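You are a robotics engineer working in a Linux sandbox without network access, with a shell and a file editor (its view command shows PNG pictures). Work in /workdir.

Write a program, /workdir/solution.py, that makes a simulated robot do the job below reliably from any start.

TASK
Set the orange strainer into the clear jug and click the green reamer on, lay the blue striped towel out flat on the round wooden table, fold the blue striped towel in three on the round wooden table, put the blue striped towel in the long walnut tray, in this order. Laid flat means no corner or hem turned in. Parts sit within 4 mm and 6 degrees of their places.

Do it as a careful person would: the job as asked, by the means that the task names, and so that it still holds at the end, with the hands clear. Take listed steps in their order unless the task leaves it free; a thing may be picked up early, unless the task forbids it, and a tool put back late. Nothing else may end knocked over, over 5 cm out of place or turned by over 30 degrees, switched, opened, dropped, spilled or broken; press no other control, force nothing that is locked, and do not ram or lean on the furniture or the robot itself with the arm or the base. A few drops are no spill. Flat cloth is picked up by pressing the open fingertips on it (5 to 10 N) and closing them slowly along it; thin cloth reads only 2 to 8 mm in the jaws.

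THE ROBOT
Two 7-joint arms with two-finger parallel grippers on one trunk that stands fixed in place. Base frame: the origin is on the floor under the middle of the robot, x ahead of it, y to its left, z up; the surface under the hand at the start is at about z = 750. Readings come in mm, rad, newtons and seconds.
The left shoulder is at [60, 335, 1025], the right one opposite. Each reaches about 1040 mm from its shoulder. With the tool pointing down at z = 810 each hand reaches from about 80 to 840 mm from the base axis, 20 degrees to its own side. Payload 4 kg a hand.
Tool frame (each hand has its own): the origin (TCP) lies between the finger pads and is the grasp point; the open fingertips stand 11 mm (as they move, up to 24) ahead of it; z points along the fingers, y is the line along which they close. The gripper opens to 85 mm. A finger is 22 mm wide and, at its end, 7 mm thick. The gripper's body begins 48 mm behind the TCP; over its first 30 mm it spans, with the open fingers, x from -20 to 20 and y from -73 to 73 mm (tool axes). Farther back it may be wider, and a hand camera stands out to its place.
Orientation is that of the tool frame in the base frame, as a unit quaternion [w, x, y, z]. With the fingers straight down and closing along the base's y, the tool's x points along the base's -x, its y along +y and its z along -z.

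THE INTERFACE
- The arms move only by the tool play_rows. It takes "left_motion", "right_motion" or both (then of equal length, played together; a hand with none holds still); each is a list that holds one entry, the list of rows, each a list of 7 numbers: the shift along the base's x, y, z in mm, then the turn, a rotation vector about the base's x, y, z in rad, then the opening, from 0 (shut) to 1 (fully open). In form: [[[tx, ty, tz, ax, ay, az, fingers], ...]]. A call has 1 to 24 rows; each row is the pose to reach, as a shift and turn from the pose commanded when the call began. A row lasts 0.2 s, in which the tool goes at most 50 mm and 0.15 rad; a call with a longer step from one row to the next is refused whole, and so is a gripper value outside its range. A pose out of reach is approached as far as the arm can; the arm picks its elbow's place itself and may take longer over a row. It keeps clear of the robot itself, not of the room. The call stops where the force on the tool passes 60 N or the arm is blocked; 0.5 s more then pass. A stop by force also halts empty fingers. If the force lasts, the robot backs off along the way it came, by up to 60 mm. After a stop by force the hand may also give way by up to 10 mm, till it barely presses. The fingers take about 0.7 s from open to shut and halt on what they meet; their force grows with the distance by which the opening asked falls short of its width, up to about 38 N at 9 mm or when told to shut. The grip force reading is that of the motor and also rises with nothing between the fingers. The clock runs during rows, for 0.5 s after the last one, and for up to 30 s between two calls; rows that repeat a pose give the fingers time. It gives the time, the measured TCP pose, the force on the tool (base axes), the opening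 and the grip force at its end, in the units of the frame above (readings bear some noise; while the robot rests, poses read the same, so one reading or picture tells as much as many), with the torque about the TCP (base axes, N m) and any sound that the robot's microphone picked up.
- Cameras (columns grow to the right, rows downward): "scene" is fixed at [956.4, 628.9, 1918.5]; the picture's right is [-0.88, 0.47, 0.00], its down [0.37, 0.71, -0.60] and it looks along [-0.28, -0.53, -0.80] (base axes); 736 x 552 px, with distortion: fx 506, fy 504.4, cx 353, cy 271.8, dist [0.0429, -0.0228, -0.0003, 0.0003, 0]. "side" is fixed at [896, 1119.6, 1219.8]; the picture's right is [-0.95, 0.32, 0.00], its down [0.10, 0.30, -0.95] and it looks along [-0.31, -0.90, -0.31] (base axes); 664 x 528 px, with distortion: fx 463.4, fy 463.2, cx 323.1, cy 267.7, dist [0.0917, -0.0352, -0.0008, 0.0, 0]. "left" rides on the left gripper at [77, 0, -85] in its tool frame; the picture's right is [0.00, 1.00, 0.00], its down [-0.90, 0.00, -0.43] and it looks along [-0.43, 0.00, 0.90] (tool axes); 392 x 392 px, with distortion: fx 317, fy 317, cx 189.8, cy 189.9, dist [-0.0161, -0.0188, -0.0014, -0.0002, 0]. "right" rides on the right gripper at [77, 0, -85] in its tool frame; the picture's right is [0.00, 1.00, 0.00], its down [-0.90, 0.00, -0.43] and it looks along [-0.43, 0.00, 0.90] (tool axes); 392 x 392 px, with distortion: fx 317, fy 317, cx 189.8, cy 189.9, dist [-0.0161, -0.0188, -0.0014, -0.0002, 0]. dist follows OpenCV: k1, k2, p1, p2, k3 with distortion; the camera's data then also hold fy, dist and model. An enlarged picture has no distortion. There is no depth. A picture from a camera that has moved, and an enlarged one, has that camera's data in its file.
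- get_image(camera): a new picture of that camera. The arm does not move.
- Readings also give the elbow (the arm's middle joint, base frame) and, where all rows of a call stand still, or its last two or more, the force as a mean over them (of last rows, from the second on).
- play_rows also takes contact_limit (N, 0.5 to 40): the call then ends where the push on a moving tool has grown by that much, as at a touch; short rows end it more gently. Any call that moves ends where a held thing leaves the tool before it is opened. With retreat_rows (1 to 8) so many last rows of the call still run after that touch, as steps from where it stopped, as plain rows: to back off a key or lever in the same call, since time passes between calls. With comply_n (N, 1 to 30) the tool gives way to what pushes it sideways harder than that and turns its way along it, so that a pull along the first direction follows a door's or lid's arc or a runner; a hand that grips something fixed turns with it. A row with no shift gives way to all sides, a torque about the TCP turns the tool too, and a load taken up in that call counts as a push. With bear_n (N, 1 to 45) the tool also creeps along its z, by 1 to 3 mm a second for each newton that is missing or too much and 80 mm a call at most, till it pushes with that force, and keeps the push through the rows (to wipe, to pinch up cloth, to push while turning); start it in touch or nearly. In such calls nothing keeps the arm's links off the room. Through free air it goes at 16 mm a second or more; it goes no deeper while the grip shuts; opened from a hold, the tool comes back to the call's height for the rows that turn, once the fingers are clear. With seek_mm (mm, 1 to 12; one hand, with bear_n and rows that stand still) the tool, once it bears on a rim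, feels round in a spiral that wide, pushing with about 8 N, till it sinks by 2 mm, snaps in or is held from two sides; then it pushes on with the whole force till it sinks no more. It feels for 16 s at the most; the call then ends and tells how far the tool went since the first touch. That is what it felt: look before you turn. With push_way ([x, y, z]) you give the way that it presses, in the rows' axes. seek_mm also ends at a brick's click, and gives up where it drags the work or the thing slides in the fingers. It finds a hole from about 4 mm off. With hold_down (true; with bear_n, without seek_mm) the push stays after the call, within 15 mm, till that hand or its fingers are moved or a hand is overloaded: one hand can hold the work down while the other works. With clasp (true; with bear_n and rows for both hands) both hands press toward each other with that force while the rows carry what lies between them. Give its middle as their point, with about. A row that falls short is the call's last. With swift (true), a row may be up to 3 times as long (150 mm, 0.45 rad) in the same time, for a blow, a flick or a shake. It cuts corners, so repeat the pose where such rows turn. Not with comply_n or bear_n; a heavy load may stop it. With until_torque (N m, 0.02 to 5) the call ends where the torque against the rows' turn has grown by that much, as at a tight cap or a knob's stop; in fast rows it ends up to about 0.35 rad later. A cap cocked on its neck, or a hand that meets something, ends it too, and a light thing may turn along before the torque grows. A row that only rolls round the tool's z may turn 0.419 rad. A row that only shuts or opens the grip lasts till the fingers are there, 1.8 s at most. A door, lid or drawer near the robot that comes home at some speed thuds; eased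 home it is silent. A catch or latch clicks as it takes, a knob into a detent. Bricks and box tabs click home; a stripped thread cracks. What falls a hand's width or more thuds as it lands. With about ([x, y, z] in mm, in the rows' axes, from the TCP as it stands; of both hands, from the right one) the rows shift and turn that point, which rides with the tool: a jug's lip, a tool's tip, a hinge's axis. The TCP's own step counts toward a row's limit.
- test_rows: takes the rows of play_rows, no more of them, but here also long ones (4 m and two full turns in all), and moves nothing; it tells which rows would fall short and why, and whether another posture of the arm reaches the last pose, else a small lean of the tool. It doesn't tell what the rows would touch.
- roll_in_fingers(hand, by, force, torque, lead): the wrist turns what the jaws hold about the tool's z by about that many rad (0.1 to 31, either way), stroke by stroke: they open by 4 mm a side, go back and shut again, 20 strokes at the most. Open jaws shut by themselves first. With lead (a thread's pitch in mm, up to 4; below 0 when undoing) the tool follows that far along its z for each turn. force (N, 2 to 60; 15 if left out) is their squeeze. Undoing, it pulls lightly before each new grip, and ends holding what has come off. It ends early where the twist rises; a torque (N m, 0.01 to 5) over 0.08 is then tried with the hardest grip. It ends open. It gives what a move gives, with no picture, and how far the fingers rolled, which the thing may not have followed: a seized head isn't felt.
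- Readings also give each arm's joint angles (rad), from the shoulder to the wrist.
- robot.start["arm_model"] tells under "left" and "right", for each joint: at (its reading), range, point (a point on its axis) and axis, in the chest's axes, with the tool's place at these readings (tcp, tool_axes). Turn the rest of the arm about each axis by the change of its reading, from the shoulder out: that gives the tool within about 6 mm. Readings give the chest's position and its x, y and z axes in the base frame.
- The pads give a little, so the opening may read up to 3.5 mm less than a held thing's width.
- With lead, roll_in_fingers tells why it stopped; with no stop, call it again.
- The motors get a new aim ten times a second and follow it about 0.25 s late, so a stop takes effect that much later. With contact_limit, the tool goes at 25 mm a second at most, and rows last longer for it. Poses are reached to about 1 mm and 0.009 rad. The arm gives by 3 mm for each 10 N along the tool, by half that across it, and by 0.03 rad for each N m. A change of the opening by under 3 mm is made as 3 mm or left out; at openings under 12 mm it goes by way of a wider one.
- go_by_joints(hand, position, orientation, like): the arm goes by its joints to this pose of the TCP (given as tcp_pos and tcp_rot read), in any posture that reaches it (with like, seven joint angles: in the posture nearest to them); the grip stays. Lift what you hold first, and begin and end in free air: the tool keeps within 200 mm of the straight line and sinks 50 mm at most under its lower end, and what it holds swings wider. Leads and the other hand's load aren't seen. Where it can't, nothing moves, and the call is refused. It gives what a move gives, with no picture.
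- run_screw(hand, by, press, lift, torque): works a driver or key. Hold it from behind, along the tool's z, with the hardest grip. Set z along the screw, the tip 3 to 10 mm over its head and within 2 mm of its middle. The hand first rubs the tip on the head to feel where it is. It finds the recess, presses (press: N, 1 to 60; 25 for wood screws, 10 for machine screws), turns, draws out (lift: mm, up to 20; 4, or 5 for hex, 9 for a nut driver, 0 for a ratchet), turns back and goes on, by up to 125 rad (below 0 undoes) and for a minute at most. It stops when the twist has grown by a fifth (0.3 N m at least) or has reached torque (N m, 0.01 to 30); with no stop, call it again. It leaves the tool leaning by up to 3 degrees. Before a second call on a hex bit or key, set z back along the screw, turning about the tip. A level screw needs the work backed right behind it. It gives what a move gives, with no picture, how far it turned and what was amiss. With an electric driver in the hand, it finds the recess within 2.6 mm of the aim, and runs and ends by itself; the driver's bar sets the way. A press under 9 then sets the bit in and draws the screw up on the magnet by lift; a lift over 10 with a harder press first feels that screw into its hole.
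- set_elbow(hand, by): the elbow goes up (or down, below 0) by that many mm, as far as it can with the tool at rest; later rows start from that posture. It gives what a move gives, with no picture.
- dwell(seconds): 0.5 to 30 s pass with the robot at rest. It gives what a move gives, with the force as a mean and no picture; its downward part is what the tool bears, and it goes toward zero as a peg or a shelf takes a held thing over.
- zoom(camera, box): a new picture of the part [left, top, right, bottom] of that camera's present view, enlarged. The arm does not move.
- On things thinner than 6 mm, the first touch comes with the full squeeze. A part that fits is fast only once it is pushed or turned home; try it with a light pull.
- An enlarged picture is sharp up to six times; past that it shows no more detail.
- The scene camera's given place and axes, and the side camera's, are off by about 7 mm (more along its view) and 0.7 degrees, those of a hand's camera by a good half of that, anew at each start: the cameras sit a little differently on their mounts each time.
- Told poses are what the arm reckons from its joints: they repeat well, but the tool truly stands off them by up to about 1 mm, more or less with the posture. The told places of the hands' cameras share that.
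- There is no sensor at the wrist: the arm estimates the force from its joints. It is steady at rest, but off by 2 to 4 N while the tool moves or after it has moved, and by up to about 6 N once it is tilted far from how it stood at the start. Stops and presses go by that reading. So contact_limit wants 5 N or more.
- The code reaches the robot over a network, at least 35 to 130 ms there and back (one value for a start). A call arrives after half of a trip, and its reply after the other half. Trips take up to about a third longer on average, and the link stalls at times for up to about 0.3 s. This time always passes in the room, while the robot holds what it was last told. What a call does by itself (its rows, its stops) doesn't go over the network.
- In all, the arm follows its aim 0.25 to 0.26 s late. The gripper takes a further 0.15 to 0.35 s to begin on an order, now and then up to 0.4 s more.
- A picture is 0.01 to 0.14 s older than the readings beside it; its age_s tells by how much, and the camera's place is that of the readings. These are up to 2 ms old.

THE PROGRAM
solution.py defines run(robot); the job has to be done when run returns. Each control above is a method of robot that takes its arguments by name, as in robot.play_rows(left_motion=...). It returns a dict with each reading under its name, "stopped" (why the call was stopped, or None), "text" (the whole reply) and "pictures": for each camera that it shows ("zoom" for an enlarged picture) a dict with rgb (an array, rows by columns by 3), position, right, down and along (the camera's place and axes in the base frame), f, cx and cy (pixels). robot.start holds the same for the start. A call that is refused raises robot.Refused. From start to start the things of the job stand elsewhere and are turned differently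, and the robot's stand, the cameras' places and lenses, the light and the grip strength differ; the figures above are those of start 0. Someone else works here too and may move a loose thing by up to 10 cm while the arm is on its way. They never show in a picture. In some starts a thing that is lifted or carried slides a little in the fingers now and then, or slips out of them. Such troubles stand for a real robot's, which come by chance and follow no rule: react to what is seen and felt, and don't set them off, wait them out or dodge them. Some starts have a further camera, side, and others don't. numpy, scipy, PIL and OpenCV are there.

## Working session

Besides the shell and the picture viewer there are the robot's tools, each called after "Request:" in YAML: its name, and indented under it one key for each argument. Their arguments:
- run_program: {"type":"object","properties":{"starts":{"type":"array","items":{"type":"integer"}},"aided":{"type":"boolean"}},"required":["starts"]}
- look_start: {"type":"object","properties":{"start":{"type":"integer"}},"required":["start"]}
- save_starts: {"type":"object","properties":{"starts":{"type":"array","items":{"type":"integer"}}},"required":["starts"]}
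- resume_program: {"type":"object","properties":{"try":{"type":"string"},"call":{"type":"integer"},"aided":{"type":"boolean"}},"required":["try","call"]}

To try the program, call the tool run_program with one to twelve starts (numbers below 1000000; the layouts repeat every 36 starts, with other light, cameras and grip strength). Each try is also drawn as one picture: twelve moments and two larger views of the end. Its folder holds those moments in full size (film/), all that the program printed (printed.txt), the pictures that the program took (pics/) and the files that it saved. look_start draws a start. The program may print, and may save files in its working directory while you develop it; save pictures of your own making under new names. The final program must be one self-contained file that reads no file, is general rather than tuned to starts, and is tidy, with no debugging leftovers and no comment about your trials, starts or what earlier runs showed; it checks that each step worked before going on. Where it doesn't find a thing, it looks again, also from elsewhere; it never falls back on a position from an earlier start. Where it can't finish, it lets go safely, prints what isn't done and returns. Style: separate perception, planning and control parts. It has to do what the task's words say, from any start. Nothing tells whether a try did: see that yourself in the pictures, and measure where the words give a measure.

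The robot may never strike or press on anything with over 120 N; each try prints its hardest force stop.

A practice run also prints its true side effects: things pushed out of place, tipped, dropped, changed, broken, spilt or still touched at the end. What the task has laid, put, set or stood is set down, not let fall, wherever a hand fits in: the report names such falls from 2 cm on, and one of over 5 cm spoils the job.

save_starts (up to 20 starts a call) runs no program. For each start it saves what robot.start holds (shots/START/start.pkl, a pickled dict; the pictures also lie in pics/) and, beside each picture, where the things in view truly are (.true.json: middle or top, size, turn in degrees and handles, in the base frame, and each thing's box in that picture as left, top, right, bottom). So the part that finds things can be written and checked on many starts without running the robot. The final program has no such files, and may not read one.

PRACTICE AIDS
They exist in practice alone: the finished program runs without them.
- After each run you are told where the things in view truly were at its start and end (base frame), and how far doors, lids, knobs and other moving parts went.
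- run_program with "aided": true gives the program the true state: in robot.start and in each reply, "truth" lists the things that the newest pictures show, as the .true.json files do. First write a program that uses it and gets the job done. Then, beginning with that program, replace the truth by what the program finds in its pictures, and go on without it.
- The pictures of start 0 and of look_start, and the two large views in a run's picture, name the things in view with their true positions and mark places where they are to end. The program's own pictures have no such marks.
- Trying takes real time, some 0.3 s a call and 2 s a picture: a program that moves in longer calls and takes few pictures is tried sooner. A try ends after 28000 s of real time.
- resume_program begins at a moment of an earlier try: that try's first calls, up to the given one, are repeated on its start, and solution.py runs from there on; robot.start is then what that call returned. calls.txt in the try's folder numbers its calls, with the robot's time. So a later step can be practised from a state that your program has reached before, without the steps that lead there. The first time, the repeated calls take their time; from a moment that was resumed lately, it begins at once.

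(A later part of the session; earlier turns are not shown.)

```bash
cd /workdir; cat src/22_towel.py src/40_control.py src/50_base.py
```

```text
# ---------------------------------------------------------------- the towel

def blueness(image):
    red, blue = blur(image[..., 0], 0.8), blur(image[..., 2], 0.8)
    return (blue - red) / (blue + red + 20)


def towel_mask(image, shown, on_wood, cell):
    """Cells with towel in one top view: its blue stripes, and what is pale on the wood right beside them."""
    tone = blueness(image)
    blue = (tone > 0.17) & (image[..., 2] > 60) & shown
    blue = cv2.morphologyEx(blue.astype(np.uint8), cv2.MORPH_OPEN, np.ones((3, 3), np.uint8)) > 0
    away = distance_to(blue) * cell
    between = distance_to(away > 12) * cell > 12
    stripes, around = between & (away > 3), shown & (away > 20) & (away < 60)
    if stripes.sum() * cell ** 2 < 200 or not around.any():
        return np.zeros_like(blue)
    white, wood = np.median(tone[stripes]), np.percentile(tone[around], 35)
    bright = image.mean(axis=2) > 0.5 * np.median(image[stripes])
    pale = (tone > (white + wood) / 2) & bright & (away < 14) & on_wood
    return blue | between | pale


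@dataclass
class Corner:
    """A convex corner of the towel's outline; its short hem is to the left of `inward` if `hem_side` is 1."""
    place: np.ndarray
    inward: np.ndarray
    hem_side: int
    hemmed: bool
    turning: float
    index: int

    def heading(self, from_hem):
        """The direction at an angle from the short hem, counted over the cloth."""
        return float(angle_of(self.inward)) + self.hem_side * (45 - from_hem)


@dataclass
class Hem:
    """A stretch of the outline that runs across the stripes; seen from inside, `left` is its left end."""
    left: np.ndarray
    right: np.ndarray
    inward_left: np.ndarray
    inward_right: np.ndarray
    length: float
    square_ends: int
    waviness: float

    @property
    def middle(self):
        return (self.left + self.right) / 2

    @property
    def inward(self):
        return unit(self.inward_left + self.inward_right)


class TowelShape:
    """The towel as it lies, from the outline that all given views agree on."""

    def __init__(self, views, centre, z, pale_tray):
        self.grid = Grid(np.asarray(centre, float), 450.0, 1.0, z)
        on_wood = pale_tray.gap_in_plan(self.grid.places()) > 5
        drawn = [self.grid.draw(view) for view in views]
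        shown = np.any([seen for _, seen in drawn], axis=0)
        agreed = np.all([towel_mask(image, seen, on_wood, 1.0) | ~seen for image, seen in drawn], axis=0)
        mask = blur(agreed & shown, 1.5) > 0.5
        mask = largest_patch(distance_to(distance_to(mask) > 7) > 7)
        if mask.sum() < 4000:
            raise StepFailed("the towel is not in view")
        contour = max(cv2.findContours(mask.astype(np.uint8), cv2.RETR_EXTERNAL, cv2.CHAIN_APPROX_NONE)[0], key=len)
        self.mask = cv2.drawContours(np.zeros(mask.shape, np.uint8), [contour], 0, 1, -1) > 0
        self.area = float(self.mask.sum())
        self.centre = self.grid.place(np.argwhere(self.mask).mean(axis=0))
        self.outline = even_outline(self.grid.place(contour[:, 0, ::-1]))
        self.cut = self.grid.sample(distance_to(~shown), self.outline) < 4
        inner = distance_to(~self.mask) > 5
        field = sum(gradient(blueness(image)) ** 2 * (seen & inner) for image, seen in drawn)
        self.stripes = blur(field.real, 9) + 1j * blur(field.imag, 9)
        before = self.outline - np.roll(self.outline, 18, axis=0)
        self.turning = wrap(angle_of(np.roll(before, -18, axis=0)) - angle_of(before))
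        self.corners = self._find_corners()

    def stripe_angle(self, places):
        return np.degrees(np.angle(self.grid.sample(self.stripes, np.atleast_2d(places)))) / 2 + 90

    def _stretch(self, index, first, last):
        return self.outline[(index + np.arange(min(first, last), max(first, last) + 1)) % len(self.outline)]

    def _find_corners(self):
        peaks = (self.turning > 36) & np.all([self.turning >= np.roll(self.turning, k) for k in range(-14, 15)], axis=0)
        return [self._describe_corner(index) for index in np.flatnonzero(peaks) if not self.cut[index]]

    def _describe_corner(self, index):
        place = self.outline[index]
        sides = [fit_line(self._stretch(index, 8 * sign, 45 * sign), place) for sign in (1, -1)]
        (p, u, rough_u), (q, v, rough_v) = sides
        spread = float((angle_of(v) - angle_of(u)) % 360)
        if 50 < spread < 130:
            crossing = p + u * np.linalg.solve(np.column_stack([u, -v]), q - p)[0]
            place = crossing if norm(crossing - place) < 8 else place
        inward = direction(angle_of(u) + spread / 2)
        stripes = wrap(self.stripe_angle(place + 30 * inward)[0] - angle_of(inward), 180)
        hemmed = abs(spread - 90) < 15 and abs(abs(stripes) - 45) < 15 and max(rough_u, rough_v) < 1.5
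        return Corner(place, inward, 1 if stripes < 0 else -1, hemmed, float(self.turning[index]), int(index))

    def _hem_between(self, first, second):
        run, chord = (second.index - first.index) % len(self.outline), norm(second.place - first.place)
        if not 110 < chord < TOWEL_WIDTH + 30 or run > chord + 150:
            return None
        points = self._stretch(first.index, 10, run - 10)
        tangents = (points[20:] - points[:-20]) / 20
        crossing = self.stripe_angle(points[10:-10] + 14 * left_of(tangents)) - angle_of(tangents)
        across = np.abs(wrap(crossing, 180)) > 62
        length = across.sum() + 40.0
        offsets = np.abs((points - first.place) @ left_of(second.place - first.place)) / chord
        if length < 0.7 * chord or np.median(offsets) > 0.1 * chord or min(across[:10].mean(), across[-10:].mean()) < 0.5:
            return None
        return Hem(first.place, second.place, unit(left_of(tangents[0])), unit(left_of(tangents[-1])),
                   min(max(length, chord), run), int(first.hemmed) + int(second.hemmed), float(offsets.max()))

    def hems(self):
        """The longest stretches from corner to corner that run across the stripes, but for pleats in them."""
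        found, used = [], set()
        pairs = sorted(permutations(self.corners, 2), key=lambda pair: -norm(pair[0].place - pair[1].place))
        for first, second in pairs:
            hem = None if first.index in used or second.index in used else self._hem_between(first, second)
            if hem:
                found.append(hem)
                run = (second.index - first.index) % len(self.outline)
                used |= set((first.index + np.arange(run + 1)) % len(self.outline))
        return found

    def rectangle(self):
        """The smallest rectangle round the towel; its first side is the one along the stripes."""
        centre, size, angle = cv2.minAreaRect(self.outline.astype(np.float32))
        stripes = np.degrees(np.angle(self.stripes[self.mask].sum())) / 2 + 90
        if abs(wrap(angle - stripes, 180)) > 45:
            size, angle = size[::-1], angle + 90
        return Block(np.array(centre), size, wrap(angle, 180), self.grid.z, 0.0)

    def farthest_from(self, place):
        """The outline's farthest point from a place, as a corner."""
        index = int(np.argmax(norm(self.outline - place[:2])))
        if self.cut[index]:
            raise StepFailed("the end of the towel is not in view")
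        return self._describe_corner(index)


def ideal_corners(shape):
    """Where the four straight sides meet that fit the outline best, anticlockwise; None if there are no such sides."""
    box = shape.rectangle()
    local, lines = box.local(shape.outline), []
    for quarter in range(4):
        normal = direction(90.0 * quarter)
        depth, width = box.size[quarter % 2] / 2, box.size[1 - quarter % 2] / 2
        near = local[(local @ normal > depth - 45) & (np.abs(local @ left_of(normal)) < width - 30)]
        if len(near) < width:
            return None
        line = np.polyfit(near @ left_of(normal), near @ normal, 1)
        for _ in range(3):
            kept = near[near @ normal > np.polyval(line, near @ left_of(normal)) - 2]
            line = np.polyfit(kept @ left_of(normal), kept @ normal, 1)
        lines.append((normal - line[0] * left_of(normal), line[1]))
    corners = np.array([np.linalg.solve([a, b], [p, q]) for (a, p), (b, q) in zip(lines, lines[1:] + lines[:1])])
    return box.centre + corners @ vec(direction(box.angle), direction(box.angle + 90))


def is_nearly_flat(shape, most_gap=24.0):
    """Whether the outline's sides have their full lengths, and it nowhere stays inside of them by more than a gap."""
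    corners = ideal_corners(shape)
    if corners is None or shape.cut.any():
        return False
    sides = np.roll(corners, -1, axis=0) - corners
    border = (corners + np.linspace(0, 1, 60)[:, None, None] * sides).reshape(-1, 2)
    return (cdist(border, shape.outline).min(axis=1).max() < most_gap
            and all(norm(sides) > vec(TOWEL_LENGTH, TOWEL_WIDTH, TOWEL_LENGTH, TOWEL_WIDTH) - 15))


def bluntest_corner(shape):
    """Of a nearly flat towel, the corner most short of its place: that place, its own, and the way inward."""
    corners = ideal_corners(shape)
    gaps = cdist(corners, shape.outline)
    worst = np.argmax(gaps.min(axis=1))
    inward = unit(unit(corners[worst - 1] - corners[worst]) + unit(corners[worst - 3] - corners[worst]))
    return corners[worst], shape.outline[np.argmin(gaps[worst])], inward


def is_flat(shape):
    """Whether the outline is the whole rectangle; a corner that is turned in shows as a blunt one."""
    return is_nearly_flat(shape, 14.5) and sum(corner.turning > 54 for corner in shape.corners) >= 4


def is_folded(shape):
    length, width = shape.rectangle().size
    return (not shape.cut.any() and THIRD - 15 < length < THIRD + 32 and TOWEL_WIDTH - 28 < width < TOWEL_WIDTH + 32
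            and shape.area > 0.78 * length * width)


def even_outline(points):
    """A closed outline, smoothed, anticlockwise and with a point at every mm."""
    points = gaussian_filter1d(points, 1.5, axis=0, mode="wrap")
    if np.sum(left_of(points) * np.roll(points, -1, axis=0)) < 0:
        points = points[::-1]
    points = np.vstack([points, points[:1]])
    run = np.concatenate([[0], np.cumsum(norm(np.diff(points, axis=0)))])
    return np.stack([np.interp(np.arange(0, run[-1]), run, column) for column in points.T], axis=-1)


def fit_line(points, origin):
    """Middle, direction away from the origin, and roughness of a row of points."""
    middle = points.mean(axis=0)
    along = np.linalg.svd(points - middle, full_matrices=False)[2][0]
    along = along if along @ (middle - origin) > 0 else -along
    return middle, along, float(np.std((points - middle) @ left_of(along)))


# ======================================================================================
# Control
# ======================================================================================

FAST, CARRY, SLOW = 45.0, 32.0, 12.0  # mm in a row
ROW_TURN, ROWS_IN_CALL = 8.0, 24
GIVE = 0.7  # mm by which the commanded pose must pass a surface for each newton
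CLOTH_READING = 0.5
USUAL_POSTURE = [0.0, 0.5, 0.0, 1.6, 0.0, 1.0, 0.0]


class Arms:
    """Moves the hands, keeps their commanded poses and reads their senses."""

    def __init__(self, robot):
        self.robot, self.reading = robot, robot.start
        self.mount_error = {hand: np.zeros(6) for hand in HANDS}
        self.heard_click = False
        self.shoulders, self.pose = {}, {}
        chest, chest_axes = np.array(robot.start["chest position"]), np.array(robot.start["chest axes"])
        for hand in HANDS:
            model = robot.start["arm_model"][hand]
            self.shoulders[hand] = chest + np.array(model["point"][1]) @ chest_axes
            bearing = angle_of(np.array(self.reading[hand + "_tcp_pos"]) - self.shoulders[hand])
            roll = np.degrees(self.reading[hand + "_joint angles"][6]) * np.sign(model["axis"][6][2])
            self.pose[hand] = self.measured(hand, min(self.width(hand), FULL_OPENING), bearing + roll)

    def measured(self, hand, opening, near_yaw):
        return pose_from_reading(np.array(self.reading[hand + "_tcp_pos"]), self.reading[hand + "_tcp_rot"],
                                 opening, near_yaw)

    def width(self, hand):
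        return self.reading[hand + "_gripper_width"]

    def force(self, hand):
        return np.array(self.reading[hand + "_contact_force"])

    def _ask(self, control, **arguments):
        try:
            return getattr(self.robot, control)(**arguments)
        except self.robot.Refused as refusal:
            raise StepFailed(f"{control} was refused: {refusal}") from refusal

    def view(self, hand):
        picture = self._ask("get_image", camera=hand)["pictures"][hand]
        return View.from_picture(picture, self.width(hand)).remounted(self.mount_error[hand])

    def _rows(self, hand, poses):
        start = self.pose[hand]
        turns = Rotation.from_matrix(tool_axes(poses) @ tool_axes(start).T).as_rotvec()
        fingers = np.clip(poses[:, OPENING:] / FULL_OPENING, 0, 1)
        return [np.hstack([tool_centre(poses) - tool_centre(start), turns, fingers]).tolist()]

    def _play(self, paths, options):
        motions = {hand + "_motion": self._rows(hand, poses) for hand, poses in paths.items()}
        self.reading = self._ask("play_rows", **motions, **options)
        for sound in re.findall(r"\b(snap|pop)\b", self.reading["text"].partition("heard")[2]):
            self.heard_click = sound == "snap"
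        return self.reading["stopped"] or ""

    def _call(self, paths, options):
        """Plays up to one call's rows; tells whether they ended at a touch."""
        stopped = self._play(paths, options)
        fell_short, miss = "out of reach" in self.reading["text"], 0.0
        for hand, poses in paths.items():
            goal = poses[-1]
            actual = self.measured(hand, goal[OPENING], goal[YAW])
            miss = max(miss, norm(actual[:OPENING] - goal[:OPENING]))
            self.pose[hand] = actual if stopped or fell_short else goal.copy()
        if "left the tool" in stopped:
            raise Slipped("what was held has slipped")
        if stopped and "contact_limit" in options:
            return True
        if stopped or miss > (6 if fell_short else 20):
            raise StepFailed(stopped or "an arm fell short of its path")
        return False

    def follow(self, paths, step=FAST, rest=0, **options):
        """Follows paths that begin at the present poses; tells whether a touch ended them."""
        paths = {hand: np.vstack([path[1:]] + [path[-1:]] * rest)
                 for hand, path in subdivide(paths, step, ROW_TURN).items()}
        count = len(next(iter(paths.values())))
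        for rows in np.array_split(np.arange(count), -(-count // ROWS_IN_CALL)):
            if self._call({hand: path[rows] for hand, path in paths.items()}, options):
                return True
        return False

    def move(self, goals, step=FAST, **options):
        """Goes straight to a pose, or through a list of poses, with each of the given hands."""
        return self.follow({hand: np.vstack([self.pose[hand], goal]) for hand, goal in goals.items()},
                           step, **options)

    def shift(self, hands, shift, step=FAST, **options):
        return self.move({hand: altered(self.pose[hand], shift) for hand in hands}, step, **options)

    def set_opening(self, hands, opening):
        self.move({hand: altered(self.pose[hand], opening=opening) for hand in hands})

    def adopt_reading(self, hand):
        """Takes the measured pose of a hand in free air for its commanded one."""
        self.pose[hand] = self.measured(hand, self.pose[hand][OPENING], self.pose[hand][YAW])

    def press_down(self, goals, newtons):
        """Lowers the hands to goals on a surface and trims their heights till each presses that hard."""
        free = {hand: self.force(hand)[2] for hand in goals}
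        self.move({hand: altered(goal, (0, 0, -GIVE * newtons)) for hand, goal in goals.items()},
                  step=4, contact_limit=newtons + 4)
        for _ in range(3):
            missing = {hand: newtons - (self.force(hand)[2] - free[hand]) for hand in goals}
            trims = {hand: altered(self.pose[hand], (0, 0, -0.8 * GIVE * lack))
                     for hand, lack in missing.items() if not -5 < lack < 2.5}
            if not trims:
                return
            self.move(trims)

    def lower_to_touch(self, hand, goal, newtons):
        """Lowers a hand toward a goal till it sinks no more; returns the height that it got to."""
        height = np.inf
        while self.move({hand: goal}, step=2, contact_limit=newtons) and self.pose[hand][HEIGHT] < height - 1:
            height = self.pose[hand][HEIGHT]
        return self.measured(hand, 0, 0)[HEIGHT]

    def bear(self, hand, newtons, **seeking):
        """Pushes straight down that hard and eases off again; returns the height that the hand got to."""
        stopped = self._play({hand: np.tile(self.pose[hand], (12, 1))},
                             dict(bear_n=newtons, push_way=[0, 0, -1], **seeking))
        self.adopt_reading(hand)
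        if "left the tool" in stopped:
            raise Slipped("what was held has slipped")
        reached = self.pose[hand]
        if not stopped:
            self.pose[hand] = altered(reached, (0, 0, -GIVE * self.force(hand)[2]))
            self.move({hand: reached}, SLOW)
        return reached[HEIGHT]

    def raise_elbow(self, hand):
        """Brings an elbow that has drifted aside back over its arm, where the planner counts on it.

        An upper arm that would come to stand upright is left alone, for there the shoulder may swing right round.
        """
        planned = arm_joints(self.shoulders[hand], self.pose[hand][None])[0][0]
        ahead = (planned - self.shoulders[hand])[:2] @ unit(self.pose[hand][:2] - self.shoulders[hand][:2])
        sag = planned[2] - self.reading[hand + "_elbow"][2]
        if sag > 30 and ahead > 0.3 * UPPER_ARM:
            self.reading = self._ask("set_elbow", hand=hand, by=float(sag))

    def is_twisted(self, hand):
        """Whether the shoulder or the wrist has swung round to a posture in which the arm meets its joints' ends."""
        joints = np.degrees(self.reading[hand + "_joint angles"])
        return abs(joints[0]) > 110 or abs(joints[4]) > 90

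    def go_in_usual_posture(self, hand, pose):
        turn = np.roll(Rotation.from_matrix(tool_axes(pose)).as_quat(), 1)
        self.reading = self._ask("go_by_joints", hand=hand, position=tool_centre(pose).tolist(),
                                 orientation=turn.tolist(), like=USUAL_POSTURE)
        self.pose[hand] = self.measured(hand, self.pose[hand][OPENING], pose[YAW])

    def holds(self, hand):
        return self.pose[hand][OPENING] == 0 and self.width(hand) > CLOTH_READING


# ======================================================================================
# The task
# ======================================================================================

TRAVEL_HEIGHT = 170.0
MOST_FAILURES_IN_A_ROW = 7
SURVEY_TARGETS = [(600, 60), (600, -240), (600, -540), (800, -560), (800, -200), (800, 160),
                  (480, 300), (480, -50), (480, -400)]


def report(failure):
    print(f"A step failed: {failure}.")


def repeat_till_done(next_step, recover, most):
    """Calls `next_step` till it tells that all is done, and `recover` after each failure; tells whether it did."""
    failures_in_a_row = 0
    for _ in range(most):
        try:
            if next_step():
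                return True
            failures_in_a_row = 0
        except StepFailed as failure:
            report(failure)
            for _ in range(3):
                with suppress(StepFailed):
                    recover()
                    break
            failures_in_a_row += 1
            if failures_in_a_row == MOST_FAILURES_IN_A_ROW:
                break
    return False


class Workplace:
    """The robot with what it knows of the table and the things on it."""

    def __init__(self, robot):
        self.arms = Arms(robot)
        self.planner = Planner(self.arms.shoulders)
        self.table_centre = None

    def carry(self, waypoints, step=CARRY, keep_end=False):
        """Takes the hands through waypoints, leaning them as reach and clearance demand."""
        for hand in waypoints:
            self.arms.raise_elbow(hand)
        self.arms.follow(self.planner.paths(self.arms.pose, waypoints, step, keep_end), step)

    def carry_unturned(self, shifts, step):
        """Takes both hands through the same shifts; they keep their leans if reach and clearance allow it."""
        waypoints = {hand: [altered(pose, shift) for shift in shifts] for hand, pose in self.arms.pose.items()}
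        paths = subdivide({hand: np.array([self.arms.pose[hand], *waypoints[hand]]) for hand in HANDS}, step, ROW_TURN)
        if all(self.planner.costs(hand, paths[hand][1:]).max() < OUT_OF_BOUNDS for hand in HANDS):
            self.arms.follow(paths, step)
        else:
            self.carry(waypoints, step)

    def travel(self, goals, height=TRAVEL_HEIGHT, step=FAST):
        """Takes the hands up, over all things and down to their goals; an empty arm that gets twisted begins anew."""
        empty, safe = [hand for hand in goals if not self.arms.holds(hand)], TABLE_Z + height
        for last_try in (False, True):
            for hand in filter(self.arms.is_twisted, empty):
                self.untwist(hand)
            try:
                self.carry({hand: [altered(end, height=max(end[HEIGHT], safe)) for end in (self.arms.pose[hand], goal)]
                            + [goal] for hand, goal in goals.items()}, step, keep_end=True)
            except StepFailed:
                if last_try or not any(map(self.arms.is_twisted, empty)):
                    raise
            if not any(map(self.arms.is_twisted, empty)):
                return

    def rest_pose(self, hand):
        return make_pose(self.arms.shoulders[hand] + vec(430, 110 * SIDE[hand], -25), 0.0)

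    def untwist(self, hand):
        """Lifts an empty hand clear and takes it to its rest by the joints."""
        rise = TABLE_Z + 250 - self.arms.pose[hand][HEIGHT]
        if rise > 0:
            with suppress(StepFailed):
                self.arms.shift([hand], rise * UP)
        self.arms.go_in_usual_posture(hand, self.rest_pose(hand))

    def withdraw(self, hand):
        self.travel({hand: self.rest_pose(hand)})

    def choose(self, hand, choices):
        return self.planner.best(hand, choices, self.arms.pose[OTHER[hand]])[0]

    def look(self, hand, target, distance, heading, slant=0.0):
        """A view of a target; the other hand makes room unless it holds something."""
        other, goals = OTHER[hand], {}
        if not self.arms.holds(other) and norm(self.arms.pose[other] - self.rest_pose(other)) > 10:
            goals[other] = self.rest_pose(other)
        holding = self.arms.holds(hand)
        choices = self.planner.looks(target, distance, heading, slant, 0.0 if holding else FULL_OPENING)
        goals[hand] = self.planner.best(hand, choices, goals.get(other, self.arms.pose[other]))[0]
        self.travel(goals, *((0.0, CARRY) if holding else ()))
        return self.arms.view(hand)

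    def survey(self):
        """Finds the table and its two trays, from ever more places till all are found."""
        for hand in HANDS:
            with suppress(StepFailed):
                self.untwist(hand)
        views = []
        for ahead, left in SURVEY_TARGETS:
            target = vec(ahead, left, TABLE_Z)
            try:
                views.append(self.look("right", target, 620, 0.7 * self.planner.bearing("right", target)))
                if len(views) >= 3:
                    self.table_centre = find_table(views, vec(700, 0))
                    for name, tray in TRAYS.items():
                        self.planner.obstacles[name] = find_tray(views, self.table_centre, 450, **tray)
                    return
            except StepFailed as failure:
                report(failure)
        raise StepFailed("the table with its two trays was not found")

    def relocate_tray(self, name):
        """Looks where a tray is by now."""
        for distance, slant in ((480, 0), (620, 12), (620, 24)):
            known = at_height(self.planner.obstacles[name].centre, TABLE_Z)
            view = self.look("right", known, distance, self.planner.bearing("right", known), slant)
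            with suppress(StepFailed):
                self.planner.obstacles[name] = find_tray([view], known, 150, **TRAYS[name])
                return self.planner.obstacles[name]
        raise StepFailed(f"the {name} was not found")
```

```bash
cd /workdir; cat dev/hooks.py dev/claim.py dev/t6.py dev/t7.py dev/full.py; cat tools/r.sh tools/res.py tools/crops.py tools/folds.py; diff src_bak_2325/54_towel.py src/54_towel.py
```

```text
# ---------------- dev hooks
import traceback,time as _time,builtins,json as _json
np.set_printoptions(precision=1,suppress=True,linewidth=220)
_log=open('log.txt','w')
def log(*a):
    _log.write(' '.join(map(str,a))+'\n'); _log.flush()
_st=dict(n=0,truth={},clock=0,pics=0,shape=0,depth=0)
class Spy:
    def __init__(s,robot):
        s._r=robot; s.start=robot.start; s.start.setdefault('arm_model',{'left': {'point': [[60.0, 330.0, -128.4], [60.1, 335.4, 0.0], [117.9, 340.2, 202.4], [172.1, 333.2, 405.6], [342.5, 217.8, 371.9], [430.7, 161.8, 354.3], [430.6, 161.7, 186.8]], 'axis': [[0.0, 0.0, -1.0], [0.0273, 0.9996, 0.0], [0.2735, -0.0075, 0.9619], [0.51, 0.849, -0.1384], [0.8332, -0.5275, -0.166], [0.535, 0.8449, 0.0002], [-0.0002, 0.0004, -1.0]]}, 'right': {'point': [[60.0, -330.0, -128.4], [59.5, -335.4, 0.0], [124.8, -347.9, 199.7], [187.0, -349.1, 400.8], [349.1, -218.5, 387.8], [433.3, -154.6, 380.5], [432.9, -154.4, 213.0]], 'axis': [[0.0, 0.0, 1.0], [0.0936, 0.9956, 0.0], [-0.3133, 0.0295, -0.9492], [-0.5777, 0.7874, 0.2151], [-0.7953, -0.6023, 0.0688], [-0.6037, 0.7972, 0.0008], [0.0014, 0.0, 1.0]]}}); s.Refused=robot.Refused; s._t(robot.start)
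    def _t(s,r):
        for t in r.get('truth',[]): _st['truth'][t['name']]=t
        _st['clock']=r.get('clock',_st['clock'])
    def __getattr__(s,name):
        f=getattr(s._r,name)
        def g(**kw):
            r=f(**kw); _st['n']+=1; s._t(r)
            if name=='play_rows':
                hs=[h for h in HANDS if h+'_motion' in kw]
                extra=[l for l in r['text'].split('\n') if l and not l.startswith(('clock','left_','right_','chest','left joints','right joints'))]
                log('    %3d %6.1f n%d'%(_st['n'],r['clock'],len(kw[hs[0]+'_motion'][0])),*['| %s %s F%s w%.1f g%.0f s%.0f J%.0f,%.0f'%(h[0],np.array(r[h+'_tcp_pos']),np.array(r[h+'_contact_force']),r[h+'_gripper_width'],r[h+'_gripper_force'],swivel(r,h),*np.degrees(r[h+'_joint angles'][:2])) for h in hs],*[(e.split(';')[0] if 'as was asked' in e else e).replace('the force on the tool changed by as much as was asked','CONTACT')[:260] for e in extra])
                if extra and 'CONTACT' not in str(extra) and 'as was asked' not in str(extra): log('      J',*[np.degrees(r[h+'_joint angles']).round() for h in HANDS],*[np.array(r[h+'_elbow']) for h in HANDS])
            elif name=='set_elbow': log('    %3d %6.1f elbow %s %.0f -> s%.0f'%(_st['n'],r['clock'],kw['hand'],kw['by'],swivel(r,kw['hand'])),r['stopped'] or '')
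            return r
        return g
def swivel(r,h):
    S=vec(60,335*SIDE[h],1025); z=Rotation.from_quat(np.roll(r[h+'_tcp_rot'],-1)).as_matrix()[:,2]
    u=unit(np.array(r[h+'_tcp_pos'])-WRIST*z-S); up=unit(UP-u*u[2]); e=np.array(r[h+'_elbow'])-S
    return np.degrees(np.arctan2(e@np.cross(up,u),e@up))
def towel_truth():
    t=_st['truth'].get('blue striped towel')
    return 'T%s top%d open%.2f'%(np.array(t['own_corners']).astype(int).tolist(),t['top_z'],t['lies_open']) if t else ''
def four_sides(S):
    c=ideal_corners(S)
    if c is None: return np.zeros(4),np.inf
    sides=np.roll(c,-1,axis=0)-c; b=(c+np.linspace(0,1,60)[:,None,None]*sides).reshape(-1,2)
    return norm(sides)[[0,2,1,3]],cdist(b,S.outline).min(axis=1).max()
def trace(cls,*names):
    for name in names:
        def mk(f,name):
            def g(self,*a,**k):
                log('>> %s call %d t%.0f'%(name,_st['n'],_st['clock']))
                try: r=f(self,*a,**k)
                except Exception as e:
                    log('!! %s: %r'%(name,e)); raise
                if isinstance(r,(bool,np.bool_)): log('== %s -> %s'%(name,r))
                return r
            return g
        if hasattr(cls,name): setattr(cls,name,mk(getattr(cls,name),name))
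_init=TowelShape.__init__
def _shape_init(S,views,*a):
    _init(S,views,*a); _st['shape']+=1
    im,seen=S.grid.draw(views[0]); im2,seen2=S.grid.draw(views[-1]); im[~seen]=im2[~seen]; seen=seen|seen2
    im=(np.clip(im,0,255)*(0.5+0.5*seen[...,None])).astype(np.uint8)
    px=lambda p:tuple(int(round(v)) for v in np.clip(S.grid.index(p),0,900)[::-1])
    for p,c in zip(S.outline,S.cut): cv2.circle(im,px(p),1,(255,0,255) if c else (255,255,0),-1)
    for c in S.corners: cv2.circle(im,px(c.place),8,(0,255,0) if c.hemmed else (255,0,0),2)
    for h in S.hems(): cv2.line(im,px(h.left),px(h.right),(0,255,255),2)
    for p in (_st['truth'].get('blue striped towel') or {}).get('own_corners',[]): cv2.circle(im,px(np.array(p)),4,(255,0,255),-1)
    r=S.rectangle(); im=np.ascontiguousarray(im[110:-110,170:-170][::-1,::-1])
    q,g=four_sides(S); txt='A%.3f %.0fx%.0f q%.0fx%.0f/%.0f/%.0f h%s'%(S.area/135000,*r.size,min(q[:2]),min(q[2:]),g,(sorted([c.turning for c in S.corners])[::-1]+[0]*4)[3],[int(h.length) for h in S.hems()])
    cv2.putText(im,'#%d '%(_st['shape'])+txt.split(' h')[0],(5,55),0,0.85,(255,255,0),2)
    cv2.imwrite('shape%02d.jpg'%_st['shape'],im[...,::-1])
    log('## shape',_st['shape'],txt,'cut',int(S.cut.sum()),[(c.place.astype(int).tolist(),c.hem_side,int(c.hemmed)) for c in S.corners][:6],towel_truth())
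TowelShape.__init__=_shape_init
trace(TowelWork,'loosen','take_hem','draw_out','find_other_end','lay_doubled','lay_outward','lay_inward','spread','pull_straight','stroke_corner_out','put_down_what_is_held','pinch','fold','stow','let_go')
def truth_place(robot,cal=True):
    T=_st['truth']; w=Workplace(robot); C=np.array(T['round wooden table']['top'])[:2]; w.table_centre=C
    w.planner.obstacles={'walnut tray':Block(C+[-112,-275],(370.,220.),0,775,wall=5),'press tray':Block(C+[-177,280],(180.,180.),0,762,wall=4),
        'jug':Block.cylinder(C+[-217,240],32,830),'reamer':Block.cylinder(C+[-217,240],15,860)}
    if robot.start['clock']<1 and cal:
        keep=dict(w.planner.obstacles); PressWork(w).calibrate(); w.planner.obstacles=keep
    return w
trace(PressWork,'calibrate','take','set_on_base','press_reamer_down','put_back','release','locate','right_up')
_np=PressWork.note_parts
def _note_parts(self,view,*a):
    seen=_np(self,view,*a); T=_st['truth']; N={JUG:'press jug',STRAINER:'press strainer',REAMER:'reamer'}
    log('   parts',*['%s %s%s'%(p.name[0],self.feet[p],(' e%s'%(self.feet[p]+UP*p.height/2-T[N[p]]['centre']) if N[p] in T else '')) for p in seen],'|',_st.pop('scores',''))
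    return seen
PressWork.note_parts=_note_parts
_pf=Part.find
def _find(self,*a):
    r=_pf(self,*a); _st['scores']=_st.get('scores','')+' %s%.2f'%(self.name[0],r[1]); return r
Part.find=_find
_fm=fit_mount
def fit_mount(v,s):
    r=_fm(v,s); log('   mount',r[0],'%.2f'%r[1],[len(x) for x in s],_st.pop('scores','')); return r
def report(f): log('FAILED',f); print('Trying anew:',f)
import os
def claim():
    base='/workdir/dev/claims'
    os.makedirs(base,exist_ok=True)
    for i in range(100):
        try: os.mkdir(base+'/%d'%i); log('claimed',i); return i
        except FileExistsError: pass
def side(self,tag,p):
    r=self.arms.robot; pic=r.get_image(camera='scene')['pictures']['scene']
    u=View.from_picture(pic,0).project(p); b=[int(u[0]-70),int(u[1]-70),int(u[0]+70),int(u[1]+70)]
    cv2.imwrite(tag+'.jpg',np.asarray(r.zoom(camera='scene',box=b)['pictures']['zoom']['rgb'])[...,::-1])
def pat(self,shape,inset,opening,force,slide,turn):
    o=shape.rectangle(); tray=self.planner.obstacles['walnut tray']; axis=direction(tray.angle)
    far=(shape.outline-tray.centre)@axis; mid=np.mean((shape.outline[far>far.max()-40]-tray.centre)@left_of(axis))
    spot=tray.centre+(far.max()-inset)*axis+mid*left_of(axis)
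    g=self.place.choose('right',self.planner.presses('right',spot,opening,near_axis(tray.angle+turn,10)))
    self.place.travel({'right':altered(g,(0,0,50))})
    self.arms.press_down({'right':altered(g,(0,0,5))},force)
    if slide: self.arms.shift(['right'],axis*slide,6)
    self.arms.shift(['right'],40*UP,20)
trace(TowelWork,'stow')
VARIANTS=[('g',560,(25,50,5,10,0))]
def run(robot):
    global VARIANT,FARTHEST_HANG
    robot=Spy(robot); v=claim(); VARIANT=VARIANTS[v%len(VARIANTS)]; log('Variant',VARIANT[0]+'s%d'%VARIANT[2][3]); FARTHEST_HANG=VARIANT[1]
    w=Workplace(robot)
    for h in HANDS: w.untwist(h)
    truth_into(w)
    tw=TowelWork(w); log('lane',tw.lane.origin-w.table_centre,tw.lane.angle)
    def step():
        if _st['clock']>200 and not tw.done or tw.done==2:
            S=tw.observe()
            if tw.done==2:
                c=at_height(w.planner.obstacles['walnut tray'].centre,760); w.withdraw('right'); side(tw,'before',c); log('Pat'); pat(tw,S,*VARIANT[2]); tw.observe(); w.withdraw('right'); side(tw,'after',c)
            log('STOP'); return True
        return tw.next_step()
    repeat_till_done(step,tw.put_down_what_is_held,14); log('DONE',tw.done,_st['clock'])
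def truth_into(w):
    T=_st['truth']; C=np.array(T['round wooden table']['top'])[:2]; w.table_centre=C
    keep={'walnut tray':Block(C+[-112,-275],(370.,220.),0,775,wall=5),'press tray':Block(C+[-177,280],(180.,180.),0,762,wall=4),
        'jug':Block.cylinder(C+[-217,240],32,830),'reamer':Block.cylinder(C+[-217,240],15,860)}
    w.planner.obstacles=dict(keep); PressWork(w).calibrate(); w.planner.obstacles=keep
    return w
def zoomat(r,tag,p,half=22,cam='scene'):
    pic=r.get_image(camera=cam)['pictures'][cam]
    u=View.from_picture(pic,0).project(p); b=[int(u[0]-half),int(u[1]-half),int(u[0]+half),int(u[1]+half)]
    cv2.imwrite(tag+'.jpg',np.asarray(r.zoom(camera=cam,box=b)['pictures']['zoom']['rgb'])[...,::-1])
def corners(r):
    r.get_image(camera='scene'); return np.array(_st['truth']['blue striped towel']['own_corners'],float)
def run(robot):
    robot=Spy(robot); c=corners(robot)
    w=truth_place(robot,False); tw=TowelWork(w); self=tw
    for h in HANDS: w.arms.pose[h][OPENING]=0
    hang=HANGING_LENGTH
    far = next(along for along in range(FARTHEST_HANG, 0, -10) if all(self.planner.reaches(
            hand, self.lane.at(along, SIDE[hand] * HEM_SPAN / 2, hang + 25)) for hand in HANDS))
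    end=20; span = np.clip(norm(self.held_line()), HEM_SPAN - 8, HEM_SPAN + 15); slope=np.tan(np.radians(LAYING_SKEW))
    def go(st): self.carry_between([self.lane.at(a, slope * (a - end), h) for a, h in st], span, self.lane.angle + 90 + LAYING_SKEW)
    def peek(tag):
        c=corners(robot); loc=lambda p:np.append(self.lane.local(p),p[2]-750).round()
        log('Peek',tag,*[loc(p) for p in c]); zoomat(robot,tag,c[3]+[0,-25,15],36)
    go([(far-60,hang+45),(far,hang+25)]); peek('a')
    for k,t in zip((0.4,0.7,1.0),'bcd'): go([(far-70*k,hang+25-50*k)]); peek(t)
    for k,t in zip((0.08,0.16,0.3,0.6),'efgh'): go([(far-70-210*k,hang-25-(hang-200)*k)]); peek(t)
_run=run
def run(robot):
    _run(Spy(robot)); log('END',_st['clock'])
#!/bin/bash
python3 /workdir/tools/res.py $1 | sed 's/take_hem@[0-9]* //g; s/pull_straight/pull/g; s/stroke_corner_out/stroke/g; s/#1 A0.[12][^#]*#2 [^ ]* [^ ]* \([0-9]*\/[01]\.[0-9]* \)\?//; s/ stow@[0-9]* stow/ stow/; s/Variant //; s/take@[0-9]* //g; s/set_on_base@[0-9]* //g; s/press_reamer_down@[0-9]* //; s/put_down_what_is_held@[0-9]* //g' | cut -c1-${2:-900}
# compact view of a batch: printed + key log lines
import sys,glob,re
for d in sorted(glob.glob('/workdir/runs/%s_*'%sys.argv[1]),key=lambda d:int(d.split('start')[1])):
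    L=open(d+'/log.txt').read().split('\n')
    ev=[]
    for l in L:
        if l.startswith('>> '):
            n=l.split()[1]
            if n not in ('locate','release','pinch','let_go','calibrate','spread','take_trailing_corner'): ev.append(n+'@'+l.split()[3])
        elif l.startswith('FAILED'): ev.append('<'+l[7:70]+'>')
        elif 'first touch' in l: ev.append('bear'+re.search(r'touch: (\[.*?\])',l).group(1))
        elif l.startswith('## shape'): ev.append('#'+' '.join(l.split()[2:6 if float(l.split()[3][1:])>0.8 else 5])+(' '+l.split()[-2][3:]+'/'+l.split()[-1][4:] if 'open' in l else ''))
        elif l and l[0].isupper(): ev.append(l[:100])
        if 'heard' in l: ev.append('*'+l.split('heard:')[1][:14].strip())
    print(d.split('/')[-1],' '.join(ev))
# crops.py cols height run_dir:shapeNo ... : whole towel crops -> view/e.jpg
import sys,glob,cv2,numpy as np
cols,H=int(sys.argv[1]),int(sys.argv[2]); ims=[]
for d in sys.argv[3:]:
    d,_,k=d.partition(':'); d='/workdir/runs/'+d.replace('_','_start'); fs=sorted(glob.glob(d+'/shape*.jpg'))
    if not fs: continue
    for k in (k or '0').split(','):
        k=int(k); f=fs[k-1]; im=cv2.imread(f)
        y=((im[...,2]>200)&(im[...,1]>200)&(im[...,0]<110)); y[:70]=0; p=np.argwhere(y)
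        lo,hi=(p.min(0),p.max(0)) if len(p) else (np.zeros(2,int),np.array(im.shape[:2])); c=(lo+hi)//2+400; r=int(max(hi-lo)/2+22)
        t=cv2.resize(np.pad(im,((400,400),(400,400),(0,0)))[c[0]-r:c[0]+r,c[1]-r:c[1]+r],(H,H),interpolation=cv2.INTER_AREA)
        cv2.putText(t,d.split('/')[-1].replace('start','')+' #'+f[-6:-4],(3,14),0,0.5,(0,255,255),1); ims.append(t)
while len(ims)%cols: ims.append(np.zeros_like(ims[0]))
cv2.imwrite('/workdir/view/e.jpg',np.vstack([np.hstack(ims[i:i+cols]) for i in range(0,len(ims),cols)]))
import glob,re,sys,json,numpy as np
args=[]
for d in sorted(sum([glob.glob('/workdir/runs/%s_*'%b) for b in sys.argv[1:]],[])):
    L=open(d+'/log.txt').read().split('\n')
    for i,l in enumerate(L):
        if l.startswith('>> fold'):
            b=[x for x in L[:i] if x.startswith('## shape')][-1]; a=[x for x in L[i:] if x.startswith('## shape')]
            prev=[x.split()[1] for x in L[:i] if x.startswith('>> ') and x.split()[1] in('pull_straight','lay_inward','lay_outward','stroke_corner_out')][-2:]
            if not a: continue
            a=a[0]; f=lambda s:' '.join(s.split()[3:6])+' '+s.split()[-2]
            print(d.split('/')[-1],prev,f(b),'->',f(a)); args.append(d.split('/')[-1].replace('start','')+':'+a.split()[2])
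print(' '.join(args))
8c8,9
< HEM_RELEASE_HEIGHT, HEM_LEAN, PULL = 9.0, 50.0, 48.0
---
> HEM_RELEASE_HEIGHT, HEM_LEAN, FARTHEST_HANG = 9.0, 50.0, 560
> LAYING_SKEW = 2.5  # by which the hanging towel turns clockwise as it is laid
22c23
<         self.vain_lays, self.pull_way, self.loosened = 0, 0, False
---
>         self.vain_tries, self.touch_ups, self.ways_laid, self.loosened_to = 0, [], [], None
142c143
<         self.expected, self.loosened = self.lane.at(260), True
---
>         self.expected, self.loosened_to = self.lane.at(260), end[:2]
221,222c222,224
<         self.carry_between([self.lane.at(along, 0, height) for along, height in stations], span, self.lane.angle + 90,
<                            lean=way * HEM_LEAN * self.lane.axis)
---
>         slope, end = np.tan(np.radians(LAYING_SKEW)), stations[-1][0]
>         self.carry_between([self.lane.at(along, slope * (along - end), height) for along, height in stations], span,
>                            self.lane.angle + 90 + LAYING_SKEW, lean=way * HEM_LEAN * self.lane.axis)
224c226,227
<         self.pull_way = -way
---
>         self.touch_ups = [partial(self.pull_straight, way=-way), self.stroke_corner_out]
>         self.ways_laid.append(way)
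232c235,238
<         """Hangs the towel from the held short hem over the lane's far end and lays it toward the robot."""
---
>         """Hangs the towel from the held short hem over the lane's far end and lays it toward the robot.
> 
>         The free hem comes down slowly and at a shallow slope: dragged, its corners trail; pushed, they buckle under.
>         """
234c240
<         far = next(along for along in range(500, 0, -10) if all(self.planner.reaches(
---
>         far = next(along for along in range(FARTHEST_HANG, 0, -10) if all(self.planner.reaches(
236,238c242,257
<         end = np.clip(far - hang - 55, 5, 20)
<         self.lay_hem([(far - 60, hang + 45), (far, hang + 25), (far - 70, hang - 25), (far - 280, 175),
<                       (end + 40, 50), (end, 38)], -1)
---
>         end = np.clip(far - hang - 95, -30, 10)
>         landing = np.linspace((far, hang + 12), (end + hang - 30, hang - 30), 13)
>         self.lay_hem([(far - 60, hang + 45), (far, hang + 25), *landing, (end + 40, 50), (end, 38)], -1)
> 
>     def slide(self, spots, stroke):
>         """Presses on the cloth at a spot for each hand, and slides it along by a stroke."""
>         ahead = stroke * (stroke @ self.lane.axis > 0)  # the hands lean as the farther end of the stroke demands
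>         choices = {hand: self.planner.presses(hand, spot + ahead, 20.0) for hand, spot in spots.items()}
>         poses = self.planner.best_pair(choices) if len(spots) == 2 else {
>             hand: self.planner.best(hand, choices[hand], self.place.rest_pose(OTHER[hand]))[0] for hand in spots}
>         presses = {hand: altered(pose, -ahead) for hand, pose in poses.items()}
>         self.place.travel({hand: altered(presses[hand], 40 * UP) if hand in spots else self.place.rest_pose(hand)
>                            for hand in HANDS})
>         self.arms.press_down(presses, 5)
>         self.arms.shift(spots, stroke, 8)
>         self.arms.shift(spots, 40 * UP, 20)
240c259
<     def pull_straight(self, outline, way):
---
>     def pull_straight(self, shape, way):
241a261
>         outline = shape.rectangle()
243,251c263,276
<         spots = {hand: outline.centre + way * (length / 2 - 24) * axis + SIDE[hand] * (width / 2 - 25) * left_of(axis)
<                  for hand in HANDS}
<         ahead = max(way, 0) * PULL * axis  # the hands lean as the farther end of their stroke demands
<         poses = self.planner.best_pair({hand: self.planner.presses(hand, spots[hand] + ahead, 20.0) for hand in HANDS})
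<         presses = {hand: altered(pose, -ahead) for hand, pose in poses.items()}
<         self.place.travel({hand: altered(pose, (0, 0, 40)) for hand, pose in presses.items()})
<         self.arms.press_down(presses, 5)
<         self.arms.shift(HANDS, way * PULL * axis, 8)
<         self.arms.shift(HANDS, (0, 0, 40), 20)
---
>         hem = outline.centre + way * (length / 2 - 24) * axis
>         for inset, pull in ((25, 48), (50, 48), (50, 30)):
>             with suppress(NoWay):
>                 return self.slide({hand: hem + SIDE[hand] * (width / 2 - inset) * left_of(axis) for hand in HANDS},
>                                   way * pull * axis)
>         raise NoWay("the hands do not reach the hem")
> 
>     def stroke_corner_out(self, shape):
>         """Slides the corner that falls most short of its place out to that place."""
>         if not is_nearly_flat(shape, 35.0):
>             raise NoWay("more is amiss than a corner")
>         ideal, actual, inward = bluntest_corner(shape)
>         hand = "left" if (ideal - shape.centre) @ left_of(self.lane.axis) > 0 else "right"
>         self.slide({hand: actual + 12 * inward}, ideal - actual - 2 * inward)
253,254c278,279
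<     def choose_hem(self, shape, trailing):
<         """The best short hem that both hands can pinch, with those pinches; the one last held comes last.
---
>     def choose_hem(self, shape):
>         """The best short hem that both hands can pinch, with those pinches.
256c281,282
<         It has to lie open, unless it is the `trailing` end of a heap that was just pulled long.
---
>         It has to lie open, unless it is the trailing end of a heap that was just pulled long. A corner that is
>         turned in had better hang free; else the hem that was held last comes last.
258,260d283
<         def just_held(hem):
<             return self.let_go_at is not None and norm(hem.middle - self.let_go_at) < 150
< 
262c285,286
<             return min(hem.length, TOWEL_WIDTH - 10) + 40 * hem.square_ends - 200 * just_held(hem) + 0.02 * hem.middle[0]
---
>             is_shunned = shunned is not None and norm(hem.middle - shunned) < 200
>             return min(hem.length, TOWEL_WIDTH - 10) + 40 * hem.square_ends - 200 * is_shunned + 0.02 * hem.middle[0]
263a288,290
>         shunned = self.let_go_at
>         if is_nearly_flat(shape, 35.0) and abs(sum(self.ways_laid[-2:])) < 2:
>             shunned = bluntest_corner(shape)[0]
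267c294
<             if lies_open or trailing and not just_held(hem):
---
>             if lies_open or self.loosened_to is not None and norm(hem.middle - self.loosened_to) > 200:
274a302
>         self.loosened_to = None
277c305
<             if self.spread(HEM_SPAN - 10) < HEM_SPAN - 50:
---
>             if all(self.spread(HEM_SPAN - 10) < HEM_SPAN - 50 for _ in range(3)):
282,288c310,316
<         way, loosened, self.pull_way, self.loosened = self.pull_way, self.loosened, 0, False
<         nearly_flat = shape.area > 0.87 * TOWEL_AREA
<         self.vain_lays *= not nearly_flat
<         if nearly_flat and way:
<             with suppress(NoWay):
<                 return self.pull_straight(shape.rectangle(), way)
<         hem, grips = self.choose_hem(shape, loosened) if self.vain_lays < 2 else (None, None)
---
>         if shape.area > 0.87 * TOWEL_AREA:
>             self.vain_tries = 0
>             while self.touch_ups:
>                 with suppress(NoWay):
>                     return self.touch_ups.pop(0)(shape)
>         self.touch_ups = []
>         hem, grips = self.choose_hem(shape) if self.vain_tries < 3 else (None, None)
290c318
<             self.vain_lays += 1
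---
>             self.vain_tries += 1
293c321
<         self.vain_lays = 0
---
>         self.vain_tries, self.loosened_to = 0, None
295c323
<             for hem in shape.hems():
---
>             for hem in sorted(shape.hems(), key=lambda hem: hem.waviness - 3 * hem.square_ends):
298c326
<         self.vain_lays = 1
---
>         self.vain_tries = 1
302a331,339
>     def crease_grips(self, crease, axis, width):
>         """Pinches across a crease, as near to its two ends as the hands get."""
>         for inset in (PINCH_INSET, 32.0, 44.0):
>             with suppress(NoWay):
>                 return self.planner.best_pair({hand: self.planner.presses(
>                     hand, crease + SIDE[hand] * (width / 2 - inset) * left_of(axis), PINCH_OPENING,
>                     near_axis(angle_of(axis) + 90, 20)) for hand in HANDS})
>         raise NoWay("the hands do not reach the crease")
> 
307,312c344,346
<         self.pinch(self.planner.best_pair({
<             hand: self.planner.presses(hand, crease + SIDE[hand] * (width / 2 - PINCH_INSET) * left_of(axis),
<                                        PINCH_OPENING, near_axis(outline.angle + 90, 20)) for hand in HANDS}))
<         arc = [(60, 80), (150, 110), (230, 70), (2 * THIRD - 23, 28)]
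<         self.carry_between([at_height(crease - back * axis, TABLE_Z + rise) for back, rise in arc],
<                            norm(self.held_line()), outline.angle + 90, step=20)
---
>         self.pinch(self.crease_grips(crease, axis, width))
>         arc = [(60, 52), (150, 82), (230, 42), (2 * THIRD - 20, 0)]
>         self.place.carry_unturned([at_height(-back * axis, rise) for back, rise in arc], 20)
355,357c389,391
<     def lies_free(self, shape):
<         """Whether the towel lies along the lane, wholly on the table and clear of all things."""
<         return (norm(shape.outline - self.place.table_centre).max() < TABLE_RADIUS
---
>     def lies_free(self, shape, slack):
>         """Whether the towel lies along the lane, on the table and clear of all things, but for a slack."""
>         return (norm(shape.outline - self.place.table_centre).max() < TABLE_RADIUS + slack
359c393
<                 and all(block.gap_in_plan(shape.outline).min() > 0 for block in self.planner.obstacles.values()))
---
>                 and all(block.gap_in_plan(shape.outline).min() > -slack for block in self.planner.obstacles.values()))
369c403
<             if self.lies_free(shape):
---
>             if self.lies_free(shape, 20):
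374c408
<         if (is_flat(shape) or self.near_misses > 12 and is_nearly_flat(shape)) and self.lies_free(shape):
---
>         if (is_flat(shape) or self.near_misses > 12 and is_nearly_flat(shape)) and self.lies_free(shape, 2):
376,379c410,414
<             self.fold(shape.rectangle())
<         else:
<             self.done = 0
<             self.flatten_once(shape)
---
>             with suppress(NoWay):
>                 self.fold(shape.rectangle())
>                 return False
>         self.done = 0
>         self.flatten_once(shape)
```

```bash
cd /workdir; python3 tools/folds.py 066; tools/r.sh 066 700; ls runs/066_start0
```

```text
066_start0 ['lay_inward', 'pull_straight'] A0.969 448x298 q442x292/7/67 top761 -> A0.329 157x305 q141x299/8/57 top774
066_start1 ['lay_inward'] A0.972 448x298 q443x293/9/67 top762 -> A0.329 153x304 q143x299/8/70 top769
066_start12 ['lay_inward', 'pull_straight'] A0.974 449x297 q445x294/8/64 top763 -> A0.348 171x317 q137x295/33/79 top786
066_start2 ['lay_inward'] A0.968 445x299 q438x295/9/69 top761 -> A0.350 164x302 q155x295/15/71 top770
066_start35 ['lay_inward', 'pull_straight'] A0.978 450x298 q446x294/7/71 top767 -> A0.326 148x310 q141x306/7/66 top781
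066_start7 ['pull_straight', 'stroke_corner_out'] A0.971 451x299 q445x289/11/58 top762 -> A0.347 161x304 q153x296/11/59 top773
066_0:5 066_1:4 066_12:5 066_2:4 066_35:5 066_7:7
066_start0 gs10 lay_inward@41 #3 A0.938 433x300 q426x294/11/61 774/0.95 pull@53 #4 A0.969 448x298 q442x292/7/67 761/0.99 fold@62 #5 A0.329 157x305 774/0.34 stow@76 #6 A0.331 159x306 785/0.35 Pat #7 A0.345 158x314 772/0.36 STOP DONE 2 258.9
066_start1 gs10 lay_inward@41 #3 A0.972 448x298 q443x293/9/67 762/0.99 fold@52 #4 A0.329 153x304 769/0.34 stow@68 #5 A0.323 163x305 782/0.35 Pat #6 A0.339 162x319 778/0.35 STOP DONE 2 233.7
066_start2 gs10 lay_inward@39 #3 A0.968 445x299 q438x295/9/69 761/0.99 fold@50 #4 A0.350 164x302 770/0.38 lay_outward@75 #5 A0.481 328x300 784/0.50 STOP DONE 0 220.8
066_start3 gs10 lay_inward@40 #3 A0.954 444x297 q434x292/14/49 765/0.98 pull@51 #4 A0.963 447x296 q442x293/13/52 760/0.99 stroke@59 #5 A0.964 446x299 q442x294/10/54 760/1.00 lay_inward@74 #6 A0.933 435x301 q429x293/23/53 782/0.95 STOP DONE 0 221.1
066_start4 gs10 lay_inward@41 #3 A0.974 451x300 q440x296/24/46 771/0.98 pull@53 #4 A0.984 455x300 q444x296/13/47 760/0.99 stroke@61 #5 A0.992 453x303 q444x296/13/50 759/1.00 lay_inward@76 #6 A0.989 453x302 q447x298/28/40 775/0.99 STOP DONE 0 217.5
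066_start7 gs10 lay_inward@40 #3 A0.959 447x298 q436x292/17/59 766/0.98 pull@52 #4 A0.967 449x298 q443x292/15/59 762/0.99 stroke@60 #5 A0.972 450x299 q445x290/9/57 762/1.00 #6 A0.971 451x299 q445x289/11/58 762/1.00 fold@73 #7 A0.347 161x304 773/0.36 stow@90 #8 A0.283 147x292 792/0.31 Pat #9 A0.295 149x299 787/0.32 STOP DONE 2 275.6
066_start12 gs10 lay_inward@42 #3 A0.960 446x297 q438x294/10/75 773/0.98 pull@53 #4 A0.974 449x297 q445x294/8/64 763/1.00 fold@61 #5 A0.348 171x317 786/0.37 stow@77 #6 A0.321 162x303 787/0.34 Pat #7 A0.334 161x309 781/0.36 STOP DONE 2 262.0
066_start13 gs10 lay_inward@40 #3 A0.971 448x300 q443x295/13/53 764/0.98 pull@52 #4 A0.980 452x300 q443x295/13/53 760/0.99 stroke@61 #5 A0.986 452x303 q442x294/11/53 760/0.99 lay_inward@76 #6 A0.891 429x306 q402x296/21/59 782/0.90 #7 A0.879 430x300 q400x296/21/46 782/0.90 #8 A0.886 431x303 q400x297/23/56 782/0.90 STOP DONE 0 236.2
066_start16 gs10 lay_inward@41 #3 A0.962 451x299 q438x295/27/63 760/0.98 pull@52 #4 A0.982 453x300 q449x290/9/70 762/0.99 stroke@60 #5 A0.985 453x300 q447x294/11/74 762/0.99 lay_inward@74 #6 A0.980 450x301 q436x298/20/47 766/0.98 STOP DONE 0 217.9
066_start24 gs10 lay_inward@40 #3 A0.964 445x302 q438x294/15/54 765/0.98 pull@52 #4 A0.975 450x300 q444x294/13/49 759/0.99 stroke@60 #5 A0.982 450x302 q444x296/13/49 758/1.00 lay_inward@76 #6 A0.965 448x301 q441x297/41/53 772/0.98 STOP DONE 0 225.7
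066_start29 gs10 lay_inward@41 #3 A0.964 448x297 q442x292/21/48 763/0.98 pull@53 #4 A0.970 450x298 q445x292/22/45 759/0.99 stroke@62 #5 A0.963 447x300 q444x295/20/46 760/0.99 lay_inward@77 #6 A0.864 399x302 q395x294/20/48 773/0.88 STOP DONE 0 224.5
066_start35 gs10 lay_inward@43 #3 A0.962 444x298 q437x294/21/68 762/0.98 pull@54 #4 A0.978 450x298 q446x294/7/71 767/0.99 fold@63 #5 A0.326 148x310 781/0.34 stow@80 #6 A0.334 171x314 788/0.35 Pat #7 A0.340 173x313 781/0.35 STOP DONE 2 260.4
after.jpg
before.jpg
calls.txt
film
film.png
log.txt
pics
printed.txt
shape01.jpg
shape02.jpg
shape03.jpg
shape04.jpg
shape05.jpg
shape06.jpg
shape07.jpg
solution.py
```

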